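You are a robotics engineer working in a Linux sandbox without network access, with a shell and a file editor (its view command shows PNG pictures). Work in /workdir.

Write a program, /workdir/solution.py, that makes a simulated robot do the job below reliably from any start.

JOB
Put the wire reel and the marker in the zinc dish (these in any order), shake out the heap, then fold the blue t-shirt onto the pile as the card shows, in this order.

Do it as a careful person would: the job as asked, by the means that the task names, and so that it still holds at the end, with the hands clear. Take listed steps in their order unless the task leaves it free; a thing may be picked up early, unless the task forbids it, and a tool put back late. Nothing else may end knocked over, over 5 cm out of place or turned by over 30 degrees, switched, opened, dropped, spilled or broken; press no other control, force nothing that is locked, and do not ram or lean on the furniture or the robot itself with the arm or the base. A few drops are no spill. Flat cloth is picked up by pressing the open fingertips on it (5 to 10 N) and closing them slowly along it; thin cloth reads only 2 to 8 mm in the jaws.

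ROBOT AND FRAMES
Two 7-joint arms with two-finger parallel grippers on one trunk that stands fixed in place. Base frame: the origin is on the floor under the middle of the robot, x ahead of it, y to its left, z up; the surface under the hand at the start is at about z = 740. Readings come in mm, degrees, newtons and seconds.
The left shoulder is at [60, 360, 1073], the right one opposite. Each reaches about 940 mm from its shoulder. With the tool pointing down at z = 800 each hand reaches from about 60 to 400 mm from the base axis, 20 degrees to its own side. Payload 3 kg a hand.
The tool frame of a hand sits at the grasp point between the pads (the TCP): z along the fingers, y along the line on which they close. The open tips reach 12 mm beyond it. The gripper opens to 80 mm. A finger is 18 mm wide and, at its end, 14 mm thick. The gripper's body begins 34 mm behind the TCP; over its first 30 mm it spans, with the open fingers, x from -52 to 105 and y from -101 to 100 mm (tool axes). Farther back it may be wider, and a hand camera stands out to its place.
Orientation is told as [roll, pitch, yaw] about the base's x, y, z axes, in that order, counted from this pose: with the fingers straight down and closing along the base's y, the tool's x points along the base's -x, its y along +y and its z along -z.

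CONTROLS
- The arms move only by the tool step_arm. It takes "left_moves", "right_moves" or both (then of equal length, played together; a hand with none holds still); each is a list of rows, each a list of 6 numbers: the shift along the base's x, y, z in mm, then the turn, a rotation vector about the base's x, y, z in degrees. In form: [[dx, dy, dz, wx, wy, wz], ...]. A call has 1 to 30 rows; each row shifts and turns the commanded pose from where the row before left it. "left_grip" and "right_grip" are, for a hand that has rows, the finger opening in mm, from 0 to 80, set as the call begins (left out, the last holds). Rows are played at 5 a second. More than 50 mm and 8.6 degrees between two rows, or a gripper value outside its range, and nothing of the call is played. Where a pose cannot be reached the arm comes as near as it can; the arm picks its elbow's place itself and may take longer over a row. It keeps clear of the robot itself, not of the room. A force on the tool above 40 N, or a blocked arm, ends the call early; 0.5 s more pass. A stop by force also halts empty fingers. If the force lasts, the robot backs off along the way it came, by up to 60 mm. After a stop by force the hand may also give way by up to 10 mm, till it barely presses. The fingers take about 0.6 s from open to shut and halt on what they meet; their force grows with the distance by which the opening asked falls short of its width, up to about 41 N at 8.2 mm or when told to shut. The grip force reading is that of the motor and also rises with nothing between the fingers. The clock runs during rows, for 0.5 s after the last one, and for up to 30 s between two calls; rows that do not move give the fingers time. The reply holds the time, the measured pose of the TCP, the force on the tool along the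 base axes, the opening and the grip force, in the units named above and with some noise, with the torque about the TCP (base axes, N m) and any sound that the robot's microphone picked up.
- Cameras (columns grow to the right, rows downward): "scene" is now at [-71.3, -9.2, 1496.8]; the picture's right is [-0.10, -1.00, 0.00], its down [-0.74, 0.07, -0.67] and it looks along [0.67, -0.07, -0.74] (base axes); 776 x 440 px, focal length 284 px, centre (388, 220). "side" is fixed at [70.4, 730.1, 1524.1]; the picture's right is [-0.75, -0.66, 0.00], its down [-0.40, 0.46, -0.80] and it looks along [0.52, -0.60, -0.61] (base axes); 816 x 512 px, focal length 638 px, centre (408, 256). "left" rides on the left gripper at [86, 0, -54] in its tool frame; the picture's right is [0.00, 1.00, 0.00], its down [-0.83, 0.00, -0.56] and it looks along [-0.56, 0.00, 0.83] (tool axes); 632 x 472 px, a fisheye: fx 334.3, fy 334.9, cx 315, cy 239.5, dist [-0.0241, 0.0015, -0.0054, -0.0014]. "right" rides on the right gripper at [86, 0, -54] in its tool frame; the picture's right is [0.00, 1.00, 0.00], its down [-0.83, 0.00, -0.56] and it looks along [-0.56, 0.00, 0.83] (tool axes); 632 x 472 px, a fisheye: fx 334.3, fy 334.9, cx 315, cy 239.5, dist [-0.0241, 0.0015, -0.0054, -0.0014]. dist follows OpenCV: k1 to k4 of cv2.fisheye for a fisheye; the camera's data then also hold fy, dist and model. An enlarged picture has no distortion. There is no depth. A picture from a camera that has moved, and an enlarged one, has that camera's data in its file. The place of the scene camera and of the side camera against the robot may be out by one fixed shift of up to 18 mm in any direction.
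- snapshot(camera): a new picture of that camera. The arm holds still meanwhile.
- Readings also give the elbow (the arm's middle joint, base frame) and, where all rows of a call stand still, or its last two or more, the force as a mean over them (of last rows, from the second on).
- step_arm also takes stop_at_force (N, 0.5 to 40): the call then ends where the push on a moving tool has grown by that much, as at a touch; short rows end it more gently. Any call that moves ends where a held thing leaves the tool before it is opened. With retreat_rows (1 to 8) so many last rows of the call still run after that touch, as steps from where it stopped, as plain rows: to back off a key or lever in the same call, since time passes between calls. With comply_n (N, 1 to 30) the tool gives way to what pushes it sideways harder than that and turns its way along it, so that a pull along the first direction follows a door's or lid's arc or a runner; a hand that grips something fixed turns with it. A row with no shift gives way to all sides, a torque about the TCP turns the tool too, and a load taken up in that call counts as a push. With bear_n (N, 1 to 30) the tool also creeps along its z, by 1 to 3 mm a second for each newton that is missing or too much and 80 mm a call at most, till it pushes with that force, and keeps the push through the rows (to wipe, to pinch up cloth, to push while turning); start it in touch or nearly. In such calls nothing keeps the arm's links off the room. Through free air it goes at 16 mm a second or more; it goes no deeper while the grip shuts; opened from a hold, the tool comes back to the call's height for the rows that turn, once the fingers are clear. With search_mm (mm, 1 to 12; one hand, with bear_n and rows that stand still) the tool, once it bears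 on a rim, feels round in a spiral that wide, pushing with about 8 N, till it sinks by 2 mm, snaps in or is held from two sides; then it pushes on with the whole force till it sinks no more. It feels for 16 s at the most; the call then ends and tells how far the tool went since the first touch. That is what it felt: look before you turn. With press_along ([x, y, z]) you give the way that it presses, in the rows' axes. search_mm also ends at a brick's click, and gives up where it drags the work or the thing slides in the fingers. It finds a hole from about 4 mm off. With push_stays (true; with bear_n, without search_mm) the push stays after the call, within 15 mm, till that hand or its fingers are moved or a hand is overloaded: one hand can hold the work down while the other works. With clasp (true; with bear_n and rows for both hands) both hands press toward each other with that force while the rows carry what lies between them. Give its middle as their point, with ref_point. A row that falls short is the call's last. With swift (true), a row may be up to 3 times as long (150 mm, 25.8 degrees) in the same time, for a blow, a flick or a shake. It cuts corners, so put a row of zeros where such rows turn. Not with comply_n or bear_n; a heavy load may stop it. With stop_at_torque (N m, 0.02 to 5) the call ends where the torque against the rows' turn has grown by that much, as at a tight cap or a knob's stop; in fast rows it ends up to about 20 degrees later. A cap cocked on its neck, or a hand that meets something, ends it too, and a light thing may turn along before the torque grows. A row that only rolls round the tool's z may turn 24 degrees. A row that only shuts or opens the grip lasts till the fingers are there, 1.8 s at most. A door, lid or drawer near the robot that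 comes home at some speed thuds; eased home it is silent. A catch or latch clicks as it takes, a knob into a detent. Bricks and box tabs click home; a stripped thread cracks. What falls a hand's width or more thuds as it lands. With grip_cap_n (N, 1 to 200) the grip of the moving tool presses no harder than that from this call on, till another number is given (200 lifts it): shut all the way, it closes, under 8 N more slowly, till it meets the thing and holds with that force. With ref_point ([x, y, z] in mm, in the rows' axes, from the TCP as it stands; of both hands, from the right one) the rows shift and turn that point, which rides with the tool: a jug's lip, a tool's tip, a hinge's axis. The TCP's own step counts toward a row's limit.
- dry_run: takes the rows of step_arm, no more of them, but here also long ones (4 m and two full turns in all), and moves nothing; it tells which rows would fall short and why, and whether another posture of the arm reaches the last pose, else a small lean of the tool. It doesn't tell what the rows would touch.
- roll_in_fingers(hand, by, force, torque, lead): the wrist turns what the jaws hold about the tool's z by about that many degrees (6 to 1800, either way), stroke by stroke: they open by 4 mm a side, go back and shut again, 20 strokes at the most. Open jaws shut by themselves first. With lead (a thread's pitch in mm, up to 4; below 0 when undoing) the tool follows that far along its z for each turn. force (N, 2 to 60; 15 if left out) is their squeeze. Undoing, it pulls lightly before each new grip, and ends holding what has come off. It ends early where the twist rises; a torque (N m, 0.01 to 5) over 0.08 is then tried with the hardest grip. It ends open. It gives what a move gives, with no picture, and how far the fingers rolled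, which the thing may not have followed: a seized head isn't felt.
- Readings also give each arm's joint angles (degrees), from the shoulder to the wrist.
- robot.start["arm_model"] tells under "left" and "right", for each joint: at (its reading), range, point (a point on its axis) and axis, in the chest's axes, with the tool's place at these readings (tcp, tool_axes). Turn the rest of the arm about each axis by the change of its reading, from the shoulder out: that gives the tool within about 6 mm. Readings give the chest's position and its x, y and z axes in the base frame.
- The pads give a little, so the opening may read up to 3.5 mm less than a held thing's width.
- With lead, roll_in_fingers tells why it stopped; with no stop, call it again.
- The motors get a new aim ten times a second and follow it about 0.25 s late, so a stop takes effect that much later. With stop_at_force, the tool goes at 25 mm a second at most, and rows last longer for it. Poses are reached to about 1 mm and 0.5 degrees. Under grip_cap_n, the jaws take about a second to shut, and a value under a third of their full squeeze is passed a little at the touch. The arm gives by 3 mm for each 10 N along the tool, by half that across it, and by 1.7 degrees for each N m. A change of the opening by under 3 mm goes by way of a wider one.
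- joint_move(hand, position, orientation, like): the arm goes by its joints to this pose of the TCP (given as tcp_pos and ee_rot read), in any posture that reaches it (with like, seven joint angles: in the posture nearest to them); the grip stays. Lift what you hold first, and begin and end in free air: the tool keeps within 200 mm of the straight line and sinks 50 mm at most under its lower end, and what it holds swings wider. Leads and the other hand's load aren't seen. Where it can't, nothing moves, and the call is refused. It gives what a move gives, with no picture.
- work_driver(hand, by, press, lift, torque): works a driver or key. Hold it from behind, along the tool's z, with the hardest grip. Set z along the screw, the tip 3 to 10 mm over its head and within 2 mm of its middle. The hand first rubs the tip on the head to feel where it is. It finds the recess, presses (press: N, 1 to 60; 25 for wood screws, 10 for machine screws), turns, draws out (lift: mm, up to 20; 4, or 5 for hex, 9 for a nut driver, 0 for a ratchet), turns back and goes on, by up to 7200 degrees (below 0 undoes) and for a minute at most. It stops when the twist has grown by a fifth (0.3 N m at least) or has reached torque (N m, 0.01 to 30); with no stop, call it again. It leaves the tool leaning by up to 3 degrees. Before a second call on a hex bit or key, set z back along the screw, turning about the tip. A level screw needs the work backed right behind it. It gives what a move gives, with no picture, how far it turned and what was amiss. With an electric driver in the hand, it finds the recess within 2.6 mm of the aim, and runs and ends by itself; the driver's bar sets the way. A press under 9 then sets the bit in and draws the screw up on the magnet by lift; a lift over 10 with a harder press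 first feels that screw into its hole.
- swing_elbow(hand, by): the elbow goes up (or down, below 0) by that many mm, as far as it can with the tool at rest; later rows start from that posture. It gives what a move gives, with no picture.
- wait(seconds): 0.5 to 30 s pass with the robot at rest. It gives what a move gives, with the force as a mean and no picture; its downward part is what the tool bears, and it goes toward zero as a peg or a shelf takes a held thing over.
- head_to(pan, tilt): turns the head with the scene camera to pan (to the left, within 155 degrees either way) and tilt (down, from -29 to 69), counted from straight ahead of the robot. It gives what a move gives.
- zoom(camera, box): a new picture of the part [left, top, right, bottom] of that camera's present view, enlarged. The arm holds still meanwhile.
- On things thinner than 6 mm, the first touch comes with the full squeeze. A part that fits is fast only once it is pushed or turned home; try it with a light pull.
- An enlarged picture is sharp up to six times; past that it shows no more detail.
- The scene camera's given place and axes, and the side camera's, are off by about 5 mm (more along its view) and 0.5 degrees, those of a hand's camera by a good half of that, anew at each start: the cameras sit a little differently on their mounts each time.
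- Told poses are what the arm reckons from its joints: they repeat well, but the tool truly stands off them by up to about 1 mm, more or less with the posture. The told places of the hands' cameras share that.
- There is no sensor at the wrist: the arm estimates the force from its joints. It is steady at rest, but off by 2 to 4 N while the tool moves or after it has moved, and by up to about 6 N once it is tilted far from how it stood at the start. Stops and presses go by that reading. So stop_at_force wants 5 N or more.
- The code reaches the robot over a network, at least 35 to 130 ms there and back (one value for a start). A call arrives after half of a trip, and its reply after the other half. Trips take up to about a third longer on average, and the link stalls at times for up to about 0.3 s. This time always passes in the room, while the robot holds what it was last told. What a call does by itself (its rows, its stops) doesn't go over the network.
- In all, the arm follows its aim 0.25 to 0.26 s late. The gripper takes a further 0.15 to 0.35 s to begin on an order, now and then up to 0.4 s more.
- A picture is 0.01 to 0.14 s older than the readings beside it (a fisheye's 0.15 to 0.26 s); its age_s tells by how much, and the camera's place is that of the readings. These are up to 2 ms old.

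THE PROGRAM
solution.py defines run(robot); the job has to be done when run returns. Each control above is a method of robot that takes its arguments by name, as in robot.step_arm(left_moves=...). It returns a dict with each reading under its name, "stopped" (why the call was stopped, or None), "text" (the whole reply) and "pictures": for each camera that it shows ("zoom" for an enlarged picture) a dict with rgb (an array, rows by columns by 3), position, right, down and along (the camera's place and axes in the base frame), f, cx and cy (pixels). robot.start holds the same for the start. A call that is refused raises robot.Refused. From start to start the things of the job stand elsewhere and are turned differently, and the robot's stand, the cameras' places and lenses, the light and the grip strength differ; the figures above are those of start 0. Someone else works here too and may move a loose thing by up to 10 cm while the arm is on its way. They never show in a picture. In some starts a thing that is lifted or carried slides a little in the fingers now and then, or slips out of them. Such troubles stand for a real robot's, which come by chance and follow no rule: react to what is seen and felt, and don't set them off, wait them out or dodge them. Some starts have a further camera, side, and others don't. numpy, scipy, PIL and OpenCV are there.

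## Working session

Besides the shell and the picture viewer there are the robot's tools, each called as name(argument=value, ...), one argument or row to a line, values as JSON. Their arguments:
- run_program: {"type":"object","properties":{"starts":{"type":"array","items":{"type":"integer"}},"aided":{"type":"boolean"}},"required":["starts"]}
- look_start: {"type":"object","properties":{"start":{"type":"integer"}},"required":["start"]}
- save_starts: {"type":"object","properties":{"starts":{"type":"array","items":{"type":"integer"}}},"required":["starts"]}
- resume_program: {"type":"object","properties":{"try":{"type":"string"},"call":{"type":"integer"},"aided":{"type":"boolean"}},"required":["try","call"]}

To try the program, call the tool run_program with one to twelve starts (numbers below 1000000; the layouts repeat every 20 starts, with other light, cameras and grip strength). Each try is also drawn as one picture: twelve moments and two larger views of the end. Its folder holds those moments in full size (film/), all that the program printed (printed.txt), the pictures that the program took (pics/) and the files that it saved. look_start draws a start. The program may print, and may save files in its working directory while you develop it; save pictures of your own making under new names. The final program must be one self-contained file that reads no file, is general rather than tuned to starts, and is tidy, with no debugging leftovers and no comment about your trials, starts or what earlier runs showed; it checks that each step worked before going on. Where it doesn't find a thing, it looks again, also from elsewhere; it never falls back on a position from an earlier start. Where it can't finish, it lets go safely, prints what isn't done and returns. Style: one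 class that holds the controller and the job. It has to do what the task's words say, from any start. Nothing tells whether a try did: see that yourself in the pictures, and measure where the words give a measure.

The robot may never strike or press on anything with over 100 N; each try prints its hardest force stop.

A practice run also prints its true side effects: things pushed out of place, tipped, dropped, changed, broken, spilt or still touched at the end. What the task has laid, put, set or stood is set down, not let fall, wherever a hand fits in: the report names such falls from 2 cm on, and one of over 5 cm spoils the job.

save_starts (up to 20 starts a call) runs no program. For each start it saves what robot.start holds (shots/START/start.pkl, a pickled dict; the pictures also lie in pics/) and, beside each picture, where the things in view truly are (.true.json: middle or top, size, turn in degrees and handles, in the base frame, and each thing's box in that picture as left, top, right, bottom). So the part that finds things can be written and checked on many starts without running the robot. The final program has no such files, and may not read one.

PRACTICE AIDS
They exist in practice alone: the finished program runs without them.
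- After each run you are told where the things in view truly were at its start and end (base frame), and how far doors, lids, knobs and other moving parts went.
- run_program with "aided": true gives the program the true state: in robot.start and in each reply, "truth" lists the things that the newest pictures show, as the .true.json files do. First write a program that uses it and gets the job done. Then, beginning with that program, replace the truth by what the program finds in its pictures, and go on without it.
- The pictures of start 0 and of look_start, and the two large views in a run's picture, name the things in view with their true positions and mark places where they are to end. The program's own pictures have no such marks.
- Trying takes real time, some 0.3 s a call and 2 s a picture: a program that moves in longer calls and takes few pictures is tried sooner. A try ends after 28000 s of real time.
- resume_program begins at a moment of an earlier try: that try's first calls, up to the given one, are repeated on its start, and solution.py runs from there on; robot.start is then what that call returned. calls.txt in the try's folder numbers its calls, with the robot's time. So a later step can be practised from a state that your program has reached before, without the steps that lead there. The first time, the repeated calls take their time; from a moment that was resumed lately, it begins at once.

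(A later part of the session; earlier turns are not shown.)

```bash
cd /workdir/dev; cat lib.py; cat cam.py; cat mk.sh; cat lg.sh
```

```text
import numpy as np, time, pickle, cv2
from scipy.spatial.transform import Rotation as Rot
R0=np.diag([-1.,1,-1])
def ori(yaw=0,pitch=0,roll=0):
    return Rot.from_euler('xyz',[roll,pitch,yaw],degrees=True).as_matrix()
def frame(z,x):
    """fingers along z, camera side toward x"""
    z=np.array(z,float);z/=np.linalg.norm(z);x=np.array(x,float);x=x-z*(x@z);x/=np.linalg.norm(x)
    return np.stack([x,np.cross(z,x),z],1)@R0.T
def A(*a): return np.array(a,float)
LOG=open('log.txt','w',buffering=1)
def P(*a): print(*a,file=LOG)
class X:
    def __init__(s,robot):
        s.r=robot; s.o=dict(robot.start); s.t0=time.time(); s.tl=s.o.get('time_s',0); s.n=0
        if 'left_tcp_pos' not in s.o: s.o.update(robot.wait(seconds=0.5))
    def pos(s,h): return np.array(s.o[h+'_tcp_pos'],float)
    def rot(s,h): return Rot.from_euler('xyz',s.o[h+'_ee_rot'],degrees=True).as_matrix()
    def log(s,tag='',hs=('left','right')):
        o=s.o
        P(f"[{o['time_s']:.1f} +{o['time_s']-s.tl:.1f}|{time.time()-s.t0:.0f}] {tag}",*[f"{h[0]}:{np.round(s.pos(h)).astype(int).tolist()} r{np.round(o[h+'_ee_rot']).astype(int).tolist()} F{np.round(o[h+'_wrist_force']).astype(int).tolist()} w{o[h+'_gripper_width']} g{o[h+'_gripper_force']:.0f} q{np.round(o[h+'_joint angles']).astype(int).tolist()}".replace(', ',',') for h in hs])
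        s.tl=o['time_s']
    def call(s,tag='',**k):
        o=s.r.step_arm(**k); s.o.update(o); hs=[h for h in('left','right') if h+'_moves' in k]
        s.log(f"{tag}({len(k[hs[0]+'_moves'])})",hs)
        ex=[l for l in o['text'].split('\n') if not l.startswith(('time_s','left_','right_','chest','head','left joints','right joints'))]
        if ex: P('     ',ex)
        return o
    def go(s,tag='',step=45,turn=8,grip=None,hold=0,**k):
        """left=/right= lists of waypoints (p,R or None)"""
        W={h:k.pop(h) for h in('left','right') if h in k}
        W={h:(w if isinstance(w,list) else [w]) for h,w in W.items()}
        cur={h:(s.pos(h),s.rot(h)) for h in W}
        rows={h:[] for h in W}
        for i in range(max(len(w) for w in W.values())):
            d={}
            for h,w in W.items():
                p,R=w[min(i,len(w)-1)]
                p=cur[h][0] if p is None else np.array(p,float);R=cur[h][1] if R is None else R
                d[h]=np.r_[p-cur[h][0],Rot.from_matrix(R@cur[h][1].T).as_rotvec(degrees=True)]
                cur[h]=(p,R)
            n=max(1,*[int(np.ceil(max(np.linalg.norm(v[:3])/step,np.linalg.norm(v[3:])/turn))) for v in d.values()])
            for h in W: rows[h]+=[(d[h]/n).tolist()]*n
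        for h in W: rows[h]+=[[0]*6]*hold
        n=len(next(iter(rows.values())))
        for a in range(0,n,30):
            kk=dict(k)
            for h in W:
                kk[h+'_moves']=rows[h][a:a+30]
                if grip is not None: 
                    g=grip.get(h) if isinstance(grip,dict) else grip
                    if g is not None: kk[h+'_grip']=g
            o=s.call(tag,**kk)
            if o['stopped']: break
        return o
    def fast(s,tag='',step=140,turn=24,**k): return s.go(tag,step=step,turn=turn,swift=True,**k)
    def grip(s,h,w,n=1,**k):
        hs=[h] if isinstance(h,str) else h
        for h in hs: k[h+'_moves']=[[0]*6]*n;k[h+'_grip']=w
        return s.call(f'grip {w}',**k)
    def snap(s,c):
        o=s.r.snapshot(camera=c)
        if 'truth' in o: s.o['truth']=o['truth']
        return o['pictures'][c]
    def head(s,p,t):
        s.o.update(s.r.head_to(pan=p,tilt=t)); s.log(f'head {p} {t}',())
    def zoom(s,c,box):
        o=s.r.zoom(camera=c,box=box)
        if 'truth' in o: s.o['truth']=o['truth']
        return o['pictures']['zoom']
    def truth(s,n):
        for t in s.o['truth']:
            if t['name']==n: return t
    def shirt(s):
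        t=s.truth('blue t-shirt')
        if t: P('    shirt',np.array(t['own_corners']+[t['neck']],int).tolist(),'top',t['top_z'],'open',t['lies_open'])
        return t
import json,cv2,numpy as np
def load(path):
    path=path.replace('.png','')
    c=json.load(open(path+'.json'))
    for k in('position','right','down','along'): c[k]=np.array(c[k],float)
    c['rgb']=cv2.imread(path+'.png')[:,:,::-1].copy()
    return c
def project(c,P):
    d=np.asarray(P,float)-c['position']
    x,y,z=d@c['right'],d@c['down'],d@c['along']
    if c.get('model')=='fisheye':
        r=np.hypot(x,y)+1e-9;t=np.arctan2(r,z);k=c['dist'];t2=t*t
        td=t*(1+t2*(k[0]+t2*(k[1]+t2*(k[2]+t2*k[3]))))
        td=np.where(t>1.3,9,td)
        return np.stack([c['cx']+c['f']*td*x/r,c['cy']+c['fy']*td*y/r],-1)
    z=np.maximum(z,1e-3)
    return np.stack([c['cx']+c['f']*x/z,c['cy']+c['f']*y/z],-1)
def rays(c,uv):
    uv=np.asarray(uv,float)
    a=(uv[...,0]-c['cx'])/c['f'];b=(uv[...,1]-c['cy'])/c.get('fy',c['f'])
    if c.get('model')=='fisheye':
        td=np.hypot(a,b)+1e-9;t=td.copy();k=c['dist']
        for _ in range(8):
            t2=t*t;t=td/(1+t2*(k[0]+t2*(k[1]+t2*(k[2]+t2*k[3]))))
        s=np.sin(t)/td;v=np.stack([a*s,b*s,np.cos(t)],-1)
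    else:
        v=np.stack([a,b,np.ones_like(a)],-1);v/=np.linalg.norm(v,axis=-1,keepdims=True)
    return v@np.stack([c['right'],c['down'],c['along']])
def onplane(c,uv,z=740):
    r=rays(c,uv);return c['position']+r*((z-c['position'][2])/r[...,2])[...,None]
def top(c,x0=200,x1=1100,y0=-900,y1=700,res=2,z=740,grid=True):
    xs=np.arange(x1,x0,-res);ys=np.arange(y1,y0,-res)
    X,Y=np.meshgrid(xs,ys,indexing='ij')
    uv=project(c,np.stack([X,Y,np.full(X.shape,z)],-1)).astype(np.float32)
    im=cv2.remap(c['rgb'],uv[...,0],uv[...,1],cv2.INTER_LINEAR)[:,:,::-1].copy()
    if grid:
        for x in range(int(np.ceil(x0/100))*100,int(x1),100):
            r=int((x1-x)/res);cv2.putText(im,str(x),(2,r+4),0,.4,(0,255,0),1)
            for y in range(int(np.ceil(y0/100))*100,int(y1),100):
                q=int((y1-y)/res);cv2.drawMarker(im,(q,r),(0,255,0),0,5,1)
        for y in range(int(np.ceil(y0/100))*100,int(y1),100):
            cv2.putText(im,str(y),(int((y1-y)/res)-14,12),0,.4,(0,255,0),1)
    return im
#!/bin/bash
cat /workdir/dev/lib.py - > /workdir/solution.py
#!/bin/bash
sed 's/ g[0-9]* q\[[^]]*\]//g; s/ r\[[^]]*\]//g; s/, /,/g' $1/log.txt | cut -c1-${2:-190}
```

```bash
cd /workdir/dev/sim; cat world.py
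```

```text
"""Stand-in for the robot: same calls, rough physics."""
import numpy as np,cv2,json,pickle,os,sys
from scipy.spatial.transform import Rotation as Rot
from cloth import *
sys.path.insert(0,'/workdir/dev')
from cam import project
R0=np.diag([-1.,1,-1]);HS=('left','right');TICK=24*DT
def rv(v): return cv2.Rodrigues(np.asarray(v,float))[0]
def vr(R): return Rot.from_matrix(R).as_rotvec()
def rz(a): return rv([0,0,np.radians(a)])
MODEL=pickle.load(open('/workdir/shots/3/start.pkl','rb'))['arm_model']
class Arm:
    def __init__(s,h):
        m=MODEL[h];s.at=np.radians(m['at']);s.pt=np.array(m['point'])+[0,0,1073];s.ax=np.array(m['axis']);s.ax/=np.linalg.norm(s.ax,axis=1)[:,None]
        s.tcp=np.array(m['tcp'])+[0,0,1073];s.R=Rot.from_matrix(np.array(m['tool_axes']).T).as_matrix();s.lim=np.radians(m['range'])
    def fk(s,q):
        R=np.eye(3);t=np.zeros(3);P=[];A=[]
        for p,a,d in zip(s.pt,s.ax,q-s.at):
            w=R@p+t;P.append(w);A.append(R@a);R=R@rv(a*d);t=w-R@p
        return R@s.tcp+t,R@s.R,np.array(P),np.array(A)
    def ik(s,q,p,R,n=25,pull=.03):
        q=q.copy();home=np.radians([0,-10,0,120,0,66,0])
        for k in range(n):
            t,Q,P,A=s.fk(q);e=np.r_[p-t,vr(R@Q.T)*300]
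            if k>2 and abs(e).max()<.2: break
            J=np.r_[np.cross(A,t-P).T,A.T*300]
            for _ in range(2):
                Ji=J.T@np.linalg.inv(J@J.T+np.eye(6)*(60+np.linalg.norm(e)*30));d=Ji@e
                if k<2:
                    u=(q-s.lim.mean(1))/(np.ptp(s.lim,axis=1)/2)
                    d+=(np.eye(7)-Ji@J)@((home-q)*[1,1,1,0,.5,0,.2]*pull-u**9*.5)
                out=(q+d<s.lim[:,0])|(q+d>s.lim[:,1])
                if not out.any(): break
                J[:,out]=0
            q=np.clip(q+d*min(1,.3/abs(d).max()),s.lim[:,0],s.lim[:,1])
        return q
def quad(o,a,b,col,step=60):
    o,a,b=[np.array(v,float) for v in(o,a,b)];n,m=[max(1,int(np.linalg.norm(v)/step)) for v in(a,b)]
    P=(o+np.linspace(0,1,n+1)[:,None,None]*a+np.linspace(0,1,m+1)[None,:,None]*b).reshape(-1,3)
    i=(np.arange(n)[:,None]*(m+1)+np.arange(m)).ravel();T=np.r_[np.c_[i,i+1,i+m+1],np.c_[i+1,i+m+2,i+m+1]]
    N=np.cross(a,b);sh=.6+.4*abs(N[2])/np.linalg.norm(N)
    return P,T,np.tile([*(np.array(col)*sh),0],(len(P),1))
def cube(c,h,R,col,step=60):
    M=[]
    for k in range(3):
        a,b,n=[R[:,(k+j)%3]*h[(k+j)%3] for j in range(3)]
        M+=[quad(c-a-b+n*e,2*a,2*b,col,step) for e in(1,-1)]
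    return M
def tube(a,b,r,col,cap=1):
    a,b=np.array(a,float),np.array(b,float);d=b-a;L=np.linalg.norm(d);d/=L;u=np.cross(d,[.3,.5,.81]);u/=np.linalg.norm(u);v=np.cross(d,u)
    pr=[(-r*cap,0),(-.7*r*cap,.7*r)]+[(x,r) for x in np.linspace(0,L,5)]+[(L+.7*r*cap,.7*r),(L+r*cap,0)];t=np.linspace(0,2*np.pi,17)
    P=np.concatenate([a+d*x+q*(np.cos(t)[:,None]*u+np.sin(t)[:,None]*v) for x,q in pr]);i=(np.arange(8)[:,None]*17+np.arange(16)).ravel()
    return P,np.r_[np.c_[i,i+1,i+17],np.c_[i+1,i+18,i+17]],np.tile([*col,0.],(len(P),1))
def join(M):
    o=np.cumsum([0]+[len(m[0]) for m in M])
    return np.concatenate([m[0] for m in M]),np.concatenate([m[1]+k for m,k in zip(M,o)]),np.concatenate([m[2] for m in M])
BLUE=(58,70,98)
TEX=np.zeros((700,800,3),np.uint8);TEX[:]=BLUE;cv2.ellipse(TEX,(400,175),(17,27),0,0,360,(215,135,35),-1);cv2.putText(TEX,'METAL SHOP',(330,240),0,.75,(205,200,195),4)
class Refused(Exception): pass
class Robot:
    Refused=Refused
    def __init__(s,start,aided=False,out=None,flat=None,slip=0,c=13):
        s.rng=g=np.random.default_rng(start);s.aided=aided;s.out=out;s.k=0;s.t=0;s.slip=slip;s.notes=[]
        d=pickle.load(open(f'/workdir/shots/{start%20}/start.pkl','rb'));tr={t['name']:t for t in json.load(open(f'/workdir/shots/{start%20}/pics/000_scene.true.json'))['things']}
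        s.off=off={0:-100,8:-100,9:-100,16:-100,18:-100,4:-200}.get(start%20,0)
        s.arm={h:Arm(h) for h in HS};s.q={h:np.radians(d[h+'_joint angles']) for h in HS}
        s.p={};s.R={}
        for h in HS: s.p[h],s.R[h]=s.arm[h].fk(s.q[h])[:2]
        s.w={h:80. for h in HS};s.want=dict(s.w);s.pin={h:None for h in HS};s.held={h:None for h in HS};s.F={h:np.zeros(3) for h in HS};s.closing={h:None for h in HS}
        s.pan,s.tilt=d['head pan, tilt'];s.f=g.uniform(264,361);s.gain=g.uniform(.75,1.2)*g.uniform(.95,1.05,3)
        v=g.normal(size=3);s.err={'scene':(v/np.linalg.norm(v)*g.uniform(0,18)+g.normal(0,3,3),rv(g.normal(0,.005,3)))}
        for h in HS: s.err[h]=(g.normal(0,1.6,3),rv(g.normal(0,.003,3)))
        s.obj={n:dict(p=np.array(tr.get(n,{'centre':p})['centre'],float),R=rz(tr.get(n,{'yaw':80})['yaw']),h=np.array(hh)) for n,p,hh in(('wire reel',[400,170+off,754],[24,24,14]),('marker',[420,-290+off,749],[55,9,9]))}
        s.pile=np.array([g.uniform(451,473),g.uniform(-576,-552)+off,760]);s.pR=rz(g.uniform(-1,2));s.dish=np.array([763,-525+off,744.])
        s.c=C=Cloth(c=c);C.keep=0;C.cmax=.06;C.mu=.45;s.awake=0
        s.fixed=[box([640,-110+off,700],[400,640,42]),box(s.pile,[186,143,21],s.pR),box([640,-800+off,1000],[600,50,500]),box([1110,0,1000],[50,1200,600]),box([-40,0,700],[200,600,42]),box([640,900+off,700],[400,330,42]),box([677,470+off,760],[85,85,30])]
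        if flat is not None:
            x,y,a,face=flat;C.P[:,:3]=np.c_[340-C.UV[:,1],-C.UV[:,0]*face,C.P[:,2]*0]@rz(a).T+[x,y,742.1]
        else: s.heap(start,np.array(tr['blue t-shirt']['centre'][:2]))
        C.O[:]=C.P;normals(C.P,C.N,C.n,C.T,C.TU,len(C.T))
        o=off;M=[quad([240,-750+o,740],[800,0,0],[0,1280,0],(165,112,85),40),quad([1060,-750+o,0],[0,2500,0],[0,0,2500],(215,150,130)),quad([-500,-752+o,0],[1560,0,0],[0,0,2500],(190,130,112)),quad([-500,-750+o,0],[1560,0,0],[0,2500,0],(70,62,58),100),
           quad([-300,-520,740],[460,0,0],[0,1040,0],(62,60,58)),quad([240,530+o,740],[800,0,0],[0,1200,0],(100,93,88)),quad([840,-700+o,742],[0,390,0],[120,0,280],(235,220,190)),quad([400,594+o,750],[320,0,0],[0,240,0],(225,170,90))]
        for k in range(4): M.append(quad([840+52+6,-400+o-k*85,742+135],[0,45,0],[25,0,60],(66,80,112)))
        M+=cube(np.array([677,470+o,760]),[85,85,30],rz(20),(190,70,60))+cube(s.dish-[0,0,2],[67,82,2],np.eye(3),(140,135,130))
        for a in(1,-1): M+=cube(s.dish+[a*66,0,10],[1,82,12],np.eye(3),(150,145,140))+cube(s.dish+[0,a*81,10],[67,1,12],np.eye(3),(150,145,140))
        M+=cube(s.pile+[8,0,-10],[180,143,10],s.pR,BLUE)+cube(s.pile+[-9,0,9],[177,143,9.5],s.pR,BLUE)
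        P,T,A=quad(s.pile+s.pR@[-186,143,19],s.pR@[354,0,0],s.pR@[0,-286,0],BLUE,20);L=(P-s.pile)@s.pR;M.append((P,T,np.c_[-L[:,1],186-L[:,0],L[:,0]*0+1,L[:,0]*0+1]))
        s.room=join(M);s.start=s.reply();s.start['arm_model']=MODEL;s.start['pictures']={c:s.picture(c) for c in('scene',)+HS}
    def heap(s,start,xy):
        C=s.c;f=f'/workdir/dev/sim/heap{start%40}.npy'
        if not os.path.exists(f):
            g=np.random.default_rng(start%40);C.P[:,:3]=np.c_[C.UV[:,0],C.UV[:,1],C.P[:,2]*0+1400];p=np.argsort(np.linalg.norm(C.UV-C.UV[g.integers(C.n)],axis=1))[:4]
            C.P[:,:2]-=C.P[p,:2].mean(0);C.O[:]=C.P;B=box([0,0,700],[900,900,42]);a=C.P[p,:3].copy();C.damp=1-4*DT;ph=g.uniform(0,7,2)
            for k in range(230): z=max(0,k-70)/160;C.advance(24,B,p,a+[40*np.sin(z*9+ph[0])*min(1,z*5),40*np.sin(z*7+ph[1])*min(1,z*5),400-990*z] if k else a+[0,0,0]) if k else C.P.__iadd__(np.array([0,0,400,0],f32)) is None or C.O.__iadd__(np.array([0,0,400,0],f32))
            for k in range(30): C.advance(24,B)
            P=C.P[:,:3].copy();P[:,:2]-=(P[:,:2].max(0)+P[:,:2].min(0))/2;P[:,:2]*=np.minimum(1,220/np.ptp(P[:,:2],axis=0));P[:,2]=742+(P[:,2]-742)*140/(P[:,2].max()-742);np.save(f,P);C.damp=1-.8*DT
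        C.P[:,:3]=np.load(f)+[*xy,0]
    def under(s,p,cloth=True):
        z=740 if 240<p[0]<1040 or p[0]<160 else 0
        L=(p-s.pile)@s.pR
        if abs(L[0])<190 and abs(L[1])<147: z=779
        if cloth:
            m=(np.hypot(*(s.c.P[:,:2]-p[:2]).T)<20)&(s.c.P[:,2]<p[2]+10);z+=min(14,m.sum()/6.4*2)
        return z
    def floor(s,h,p,R):
        """lowest height of the TCP"""
        w=s.w[h]/2;tips=np.array([[a*9,b*(w+e),12] for a in(1,-1) for b in(1,-1) for e in(0,10)]+[[a,b,-34] for a in(-40,40) for b in(-100,100)]+[[105,0,-54]])@R.T
        t=tips[tips[:,2].argmin()];return s.under(p+t*[1,0,0])-t[2]
    def tick(s,pose):
        C=s.c;B=list(s.fixed);pins=[];tg=[]
        for h in HS:
            p0=s.p[h]
            if h in pose: s.p[h],s.R[h]=pose[h]
            p,R=s.p[h],s.R[h];s.fingers(h)
            if s.held[h]: n,lp,lR=s.held[h];s.obj[n].update(p=p+R@lp,R=R@lR)
            if s.awake<=0 and h in pose and np.linalg.norm(C.P[:,:3]-p,axis=1).min()<15 and s.want[h]<s.w[h]: s.awake=1
            if s.pin[h] is not None:
                i,a,b,t0=s.pin[h];f=min(1,(s.t-t0)/.6);pins.append(i);tg.append((a+(b-a)*f)@R.T+p);s.awake=1.2
                if s.slip and p[2]>830 and s.rng.random()<s.slip*TICK: s.pin[h]=None;s.w[h]=0;s.slipped=True;s.notes.append(f'slip {h} {s.t:.0f}')
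            elif p[2]>790:
                for e in(1,-1): B.append(box(p0+R@[0,e*(s.w[h]/2+9),-14],[10,9,22],R,.3,(p-p0)/24))
            B.append(box(p0+R@[0,0,-80],[34,100,42],R,.3,(p-p0)/24))
        if s.awake>0:
            C.advance(24,np.concatenate(B),np.concatenate(pins) if pins else None,np.concatenate(tg) if pins else None)
            if C.speed/DT<60: s.awake-=TICK
            else: s.awake-=TICK/3
        s.t+=TICK
        for h in HS: s.F[h]=np.zeros(3)
        if len(pins)==2:
            d=s.p['left']-s.p['right'];L=np.linalg.norm(d);G=np.linalg.norm(C.UV[pins[0]][:,None]-C.UV[pins[1]],axis=2).min();D=np.linalg.norm(tg[0][:,None]-tg[1],axis=2).min()
            F=max(0,D-G*1.01-3)*.35;s.F={'left':-d/L*F,'right':d/L*F}
            if F>35: h=HS[s.rng.integers(2)];s.pin[h]=None;s.w[h]=0;s.notes.append(f'torn out {h} {s.t:.0f}')
    def fingers(s,h):
        w,want,p,R,C=s.w[h],s.want[h],s.p[h],s.R[h],s.c
        if want>w+.5:
            if s.pin[h] is not None and want>8: s.pin[h]=None;s.awake=1.2
            if s.held[h]:
                o=s.obj[s.held[h][0]];z=(744 if abs(o['p']-s.dish)[:2].max()<70 else 740)+o['h'][2];s.notes.append(f"set {s.held[h][0]} fall {o['p'][2]-z:.0f}");o['p'][2]=z;s.held[h]=None
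            s.w[h]=min(want,w+130*TICK);s.closing[h]=None
        elif want<w-.01:
            if s.closing[h] is None:
                s.closing[h]=0
                for n,o in s.obj.items():
                    L=(o['p']-p)@R
                    if abs(L[0])<o['h'][0]*.8 and abs(L[1])<w/2 and abs(L[2])<20: L[1]=0;s.held[h]=(n,L,R.T@o['R']);s.closing[h]=o['h'][1]*2-1
                if want<8 and not s.held[h] and s.pin[h] is None:
                    L=(C.P[:,:3].astype(float)-p)@R;press=p[2]<s.floor(h,p,R)+3
                    if press:
                        up=R.T@[0,0,1];ax=np.cross([0,1,0],up);ax/=np.linalg.norm(ax);hh=(L-[0,0,12])@up;m=(abs((L-[0,0,12])@ax)<12)&(abs(L[:,1])<w/2+7)&(hh<45)
                    else: m=(abs(L[:,0])<12)&(abs(L[:,1])<w/2+3)&(L[:,2]<14)&(L[:,2]>-34)
                    i=np.nonzero(m)[0]
                    if len(i):
                        a=L[i];b=a.copy()
                        if press:
                            hh=np.clip(hh[i]-hh[i].min(),0,14);y=a[:,1];lo,hi=y.min(),y.max();tent=np.minimum(y-lo if lo<-w/2+10 else 99,hi-y if hi>w/2-10 else 99)+0*y
                            if tent.min()<90: b[:,1]=y*.15+np.sign(y)*hh*.7;b+=up*(tent*.8)[:,None]
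                            else: i=i[:0]
                        else: b[:,1]=(a[:,1]-a[:,1].mean())*min(1,10/(np.ptp(a[:,1])+.1))
                    if len(i): s.pin[h]=(i,a,b,s.t);s.closing[h]=min(9,2+len(i)*.12)
            s.w[h]=max(want,s.closing[h],w-130*TICK)
    def play(s,path,stop=None,bear=False):
        """path: per row (duration, {hand:(p,R)})"""
        hs=list(path[0][1]);K={h:[(s.p[h],s.R[h])]+[r[1][h] for r in path] for h in hs};T=np.r_[0,np.cumsum([r[0] for r in path])]
        V={h:[vr(b[1]@a[1].T) for a,b in zip(K[h],K[h][1:])] for h in hs};F0={h:np.linalg.norm(s.F[h]) for h in hs};why=None;t=0;end=T[-1]+.65
        while t<end:
            t+=TICK;pose={}
            u=np.interp(t-np.linspace(.08,.42,9),T,np.arange(len(T)))
            for h in hs:
                k=np.minimum(u.astype(int),len(T)-2);p=np.mean([K[h][j][0]+(K[h][j+1][0]-K[h][j][0])*(x-j) for j,x in zip(k,u)],0);x=u.mean();j=min(int(x),len(T)-2);R=rv(V[h][j]*(x-j))@K[h][j][1]
                if why: p,R=s.p[h],s.R[h]
                elif p[2]<860:
                    z=s.floor(h,p,R)
                    if bear: p[2]=max(z,s.p[h][2]-(0 if s.want[h]<s.w[h] and s.pin[h] is not None else 16*TICK))
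                    elif p[2]<z-(stop or 40)*.3 and p[2]<s.p[h][2]+1e-3 and s.pin[h] is None or p[2]<z-22:
                        why=f'stopped ({h} hand): touch';end=t+.5;p[2]=z+1
                        if not stop: s.notes.append(f'HIT {h} {s.t:.0f} {p.round()}')
                pose[h]=(p,R)
            s.tick(pose)
            if not why and any(np.linalg.norm(s.F[h])-F0[h]>(stop or 40) for h in hs): why='stopped: force';end=t+.5
            if getattr(s,'slipped',0) and not why: why='stopped: the held thing left the tool';end=t+.5
            s.slipped=False
            if t>=end and any(abs(s.w[h]-max(s.want[h],s.closing[h] or 0))>.1 for h in hs) and t<T[-1]+1.8: end=t+.1
        for h in hs:
            if s.p[h][2]<860 and s.p[h][2]<s.floor(h,s.p[h],s.R[h])+.5: s.F[h][2]+=7
            if why or bear: s.q[h]=s.arm[h].ik(s.q[h],s.p[h],s.R[h])
        return why
    def rows(s,k,dry=False):
        hs=[h for h in HS if k.get(h+'_moves') is not None];M={h:np.array(k[h+'_moves'],float) for h in hs};n=len(M[hs[0]]);f=3 if k.get('swift') else 1
        if not 1<=n<=30 or any(len(m)!=n for m in M.values()): raise Refused('rows')
        if not dry and any(np.linalg.norm(m[:,:3],axis=1).max()>50*f or np.linalg.norm(m[:,3:],axis=1).max()>8.6*f for m in M.values()): raise Refused('row too long')
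        if k.get('swift') and k.get('bear_n'): raise Refused('swift with bear')
        cur={h:(s.p[h],s.R[h]) for h in hs};q=dict(s.q);path=[];short={}
        for r in range(n):
            pose={};T=.2
            for h in hs:
                m=M[h][r];cur[h]=(cur[h][0]+m[:3],rv(np.radians(m[3:]))@cur[h][1]);pose[h]=cur[h]
                if m.any():
                    q1=s.arm[h].ik(q[h],*cur[h]);T=max(T,abs(q1-q[h]).max()/1.7);q[h]=q1;p,R=s.arm[h].fk(q1)[:2]
                    e=np.linalg.norm(p-cur[h][0])
                    if e>3: short[h]=f'{h} hand out of reach: row {r+1} short by {e:.0f} mm at {cur[h][0].round()} q{np.degrees(q1).round()}';pose[h]=(p,R)
                    if k.get('stop_at_force'): T=max(T,np.linalg.norm(m[:3])/25)
                elif path: pose[h]=path[-1][1][h]
            path.append((T,pose))
        return hs,path,q,list(short.values())
    def step_arm(s,**k):
        hs,path,q,short=s.rows(k);s.q=q
        for h in hs:
            g=k.get(h+'_grip')
            if g is not None:
                if not 0<=g<=80: raise Refused('grip')
                s.want[h]=g
                if s.pin[h] is None and not s.held[h]: s.closing[h]=None
        s.notes+=short
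        return s.reply(s.play(path,k.get('stop_at_force'),bool(k.get('bear_n'))),'\n'.join(short))
    def dry_run(s,**k): return s.reply(None,'\n'.join(s.rows(k,True)[3]))
    def joint_move(s,hand,position,orientation,like=None):
        a=s.arm[hand];R=Rot.from_euler('xyz',orientation,degrees=True).as_matrix()@R0;q0=s.q[hand];q=a.ik(q0 if like is None else np.radians(like),np.array(position,float),R,100,0)
        if np.linalg.norm(a.fk(q)[0]-position)>3: raise Refused('unreachable')
        n=int(abs(q-q0).max()/.2)+2;s.q[hand]=q
        return s.reply(s.play([(.2,{hand:a.fk(q0+(q-q0)*(k+1)/n)[:2]}) for k in range(n)]))
    def swing_elbow(s,hand,by): return s.wait(1)
    def wait(s,seconds):
        for _ in range(int(seconds/TICK)): s.tick({})
        return s.reply()
    def head_to(s,pan,tilt): s.pan,s.tilt=pan,tilt;return s.wait(1.3)
    def snapshot(s,camera): o=s.wait(.08);o['pictures']={camera:s.picture(camera)};return o
    def zoom(s,camera,box): o=s.wait(.08);o['pictures']={'zoom':s.picture(camera,box)};return o
    def reply(s,why=None,text=''):
        o=dict(stopped=why,text=text+('\n'+why if why else ''),time_s=round(s.t,1),pictures={});o['head pan, tilt']=[s.pan,s.tilt];o['chest position']=[0,0,1073.];o['chest axes']=np.eye(3).tolist()
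        for h in HS:
            o.update({h+'_tcp_pos':s.p[h].round(1).tolist(),h+'_ee_rot':Rot.from_matrix(s.R[h]@R0).as_euler('xyz',degrees=True).round(1).tolist(),h+'_wrist_force':(s.F[h]+s.rng.normal(0,1,3)).round(1).tolist(),h+'_gripper_width':round(float(s.w[h]),1),h+'_gripper_force':30.*(s.want[h]<s.w[h]),h+'_joint angles':np.degrees(s.q[h]).round(1).tolist(),h+'_elbow':s.arm[h].fk(s.q[h])[2][3].round().tolist()})
        if s.aided:
            pt=lambda u,v:s.at(u,v).round().tolist();P=s.c.P
            o['truth']=[dict(name=n,centre=b['p'].tolist(),yaw=np.degrees(np.arctan2(b['R'][1,0],b['R'][0,0]))) for n,b in s.obj.items()]+[dict(name='odds dish',top=s.dish.tolist()),dict(name='folded blue t-shirt',centre=(s.pile+[0,0,9]).tolist(),yaw=-90+np.degrees(vr(s.pR)[2])),
                dict(name='blue t-shirt',centre=P[:,:3].mean(0).round().tolist(),own_corners=[pt(-245,680),pt(245,680),pt(350,215),pt(-350,215)],neck=pt(0,22),top_z=float(P[:,2].max().round()),lies_open=0)]
        return o
    def at(s,u,v): return s.c.P[np.hypot(s.c.UV[:,0]-u,s.c.UV[:,1]-v).argmin(),:3].astype(float)
    def camera(s,name):
        if name=='scene':
            a,t=np.radians([s.tilt-13.5,s.tilt]);Z=rz(s.pan)
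            return dict(position=[-164,0,1561.3]+Z@[114*np.cos(a),0,-114*np.sin(a)],right=Z@[0,-1,0],down=Z@[-np.sin(t),0,-np.cos(t)],along=Z@[np.cos(t),0,-np.sin(t)],f=s.f,cx=388.,cy=220.),(440,776)
        R=s.R[name]
        return dict(position=s.p[name]+R@[86,0,-54],right=R@[0,1,0],down=R@[-.8256,0,-.5643],along=R@[-.5643,0,.8256],f=334.3,fy=334.9,cx=315.,cy=239.5,dist=np.array([-.0241,.0015,-.0054,-.0014]),model='fisheye'),(472,632)
    def meshes(s,arms=True):
        C=s.c;M=[s.room]
        for n,o in s.obj.items(): M+=[tube(o['p']-o['R'][:,2]*14,o['p']+o['R'][:,2]*14,24,(215,95,30),0)] if n=='wire reel' else [tube(o['p']-o['R'][:,0]*55,o['p']+o['R'][:,0]*55,9,(215,170,30),0)]
        for h in HS*arms:
            p,R=s.p[h],s.R[h];P=s.arm[h].fk(s.q[h])[2];W=(225,218,212)
            M+=[tube(P[0]-[0,0,300],P[0],75,W),tube(P[0],P[2],66,W),tube(P[2],P[3],72,W),tube(P[3],P[4],56,W),tube(P[4],p-R[:,2]*210,50,W),tube(p-R[:,2]*210,p-R[:,2]*135,42,W)]+cube(p+R@[0,0,-72],[28,98,30],R,W,25)
            for e in(1,-1): M+=cube(p+R@[0,e*(s.w[h]/2+7),-2],[9,7,14],R,(45,42,42),10)+cube(p+R@[0,e*(s.w[h]/2+12),-29],[9,9,13],R,W,10)
        return M
    def render(s,c,shape,arms=True):
        C=s.c;Q=C.P[C.T,:3];n=np.cross(Q[:,1]-Q[:,0],Q[:,2]-Q[:,0]);front=((c['position']-Q[:,0])*n).sum(1)<0
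        N=C.N[C.T,:3];sh=.55+.55*abs(N@[-.45,.2,.87]);A=np.concatenate([C.UV[C.T,:2],sh[...,None],np.broadcast_to(np.where(front,1,2)[:,None,None],(len(Q),3,1))],2)
        P,T,A=join(s.meshes(arms)+[(Q.reshape(-1,3),np.arange(len(Q)*3).reshape(-1,3),A.reshape(-1,4))])
        d=P-c['position'];r=np.linalg.norm(d,axis=1);z=d@c['along'];S=np.zeros((len(P),4),f32);S[:,:2]=np.clip(project(c,P),-3000,4000);S[:,2]=np.where((z>r*.28)&(r>20),1000/r,-1)
        O=np.zeros((*shape,4),f32);O[...,:3]=90;raster(S,A.astype(f32),np.ascontiguousarray(T,i32),len(T),np.zeros(shape,f32),O,shape[1],shape[0])
        im=O[...,:3].copy();m=O[...,3]>.5;o=O[m]
        im[m]=np.where(o[:,3:]<1.5,TEX[np.clip(o[:,1],0,699).astype(int),np.clip(o[:,0]+400,0,799).astype(int)],BLUE)*o[:,2:3]
        return im
    def picture(s,name,box=None):
        c,shape=s.camera(name)
        if box is not None:
            from cam import rays
            b=np.array(box,float).reshape(2,2)
            if name!='scene':
                r=rays(c,b);b=np.c_[r@c['right'],r@c['down']]/(r@c['along'])[:,None];c={k:v for k,v in c.items() if k not in('fy','dist','model')}
            else: b=(b-[c['cx'],c['cy']])/c['f']
            f=min(shape[1]/np.ptp(b[:,0]),shape[1]/np.ptp(b[:,1]));shape=tuple(int(np.ptp(b[:,k])*f) for k in(1,0));c.update(f=f,cx=-b[0,0]*f,cy=-b[0,1]*f)
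        dp,dR=s.err[name];t=dict(c);Bs=np.stack([c['right'],c['down'],c['along']],1);t['right'],t['down'],t['along']=(Bs@dR).T;t['position']=c['position']+(dp if name=='scene' else Bs@dp)
        im=cv2.GaussianBlur(s.render(t,shape),(0,0),.7)*s.gain+s.rng.normal(0,2,(*shape,3));c['rgb']=np.clip(im,0,255).astype(np.uint8);c['age_s']=.1;s.k+=1
        if s.out: cv2.imwrite(f'{s.out}/{s.k:03d}_{name}.jpg',c['rgb'][:,:,::-1])
        return c
    def view(s,at=None,half=480,n=420,side=False):
        at=np.array([600,-130+s.off,740.]) if at is None else np.array(at,float)
        c=dict(position=at+[0,0,6000],right=np.array([0,-1.,0]),down=np.array([-1.,0,0]),along=np.array([0,0,-1.]),f=6000*n/2/half,cx=n*.65,cy=n/2)
        if side: c.update(position=at+[-3000,0,1500],down=np.array([-.447,0,-.894]),along=np.array([.894,0,-.447]),f=3354*n/2/half)
        return s.render(c,(n,int(n*1.3)),False).clip(0,255).astype(np.uint8)[:,:,::-1].copy()
    def score(s):
        L=(s.c.P[:,:3]-s.pile)@s.pR;lo,hi=L.min(0),L.max(0);N=s.c.N[np.hypot(s.c.UV[:,0],s.c.UV[:,1]-200)<40,2].mean()
        return dict(far=round(hi[0]-186),near=round(-186-lo[0]),left=round(hi[1]-143),right=round(-143-lo[1]),top=round(hi[2]-19),printup=round(-float(N),1),neck=((s.at(0,22)-s.pile)@s.pR)[:2].round().tolist(),indish=[bool(abs(o['p']-s.dish)[:2].max()<60) for o in s.obj.values()])
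```

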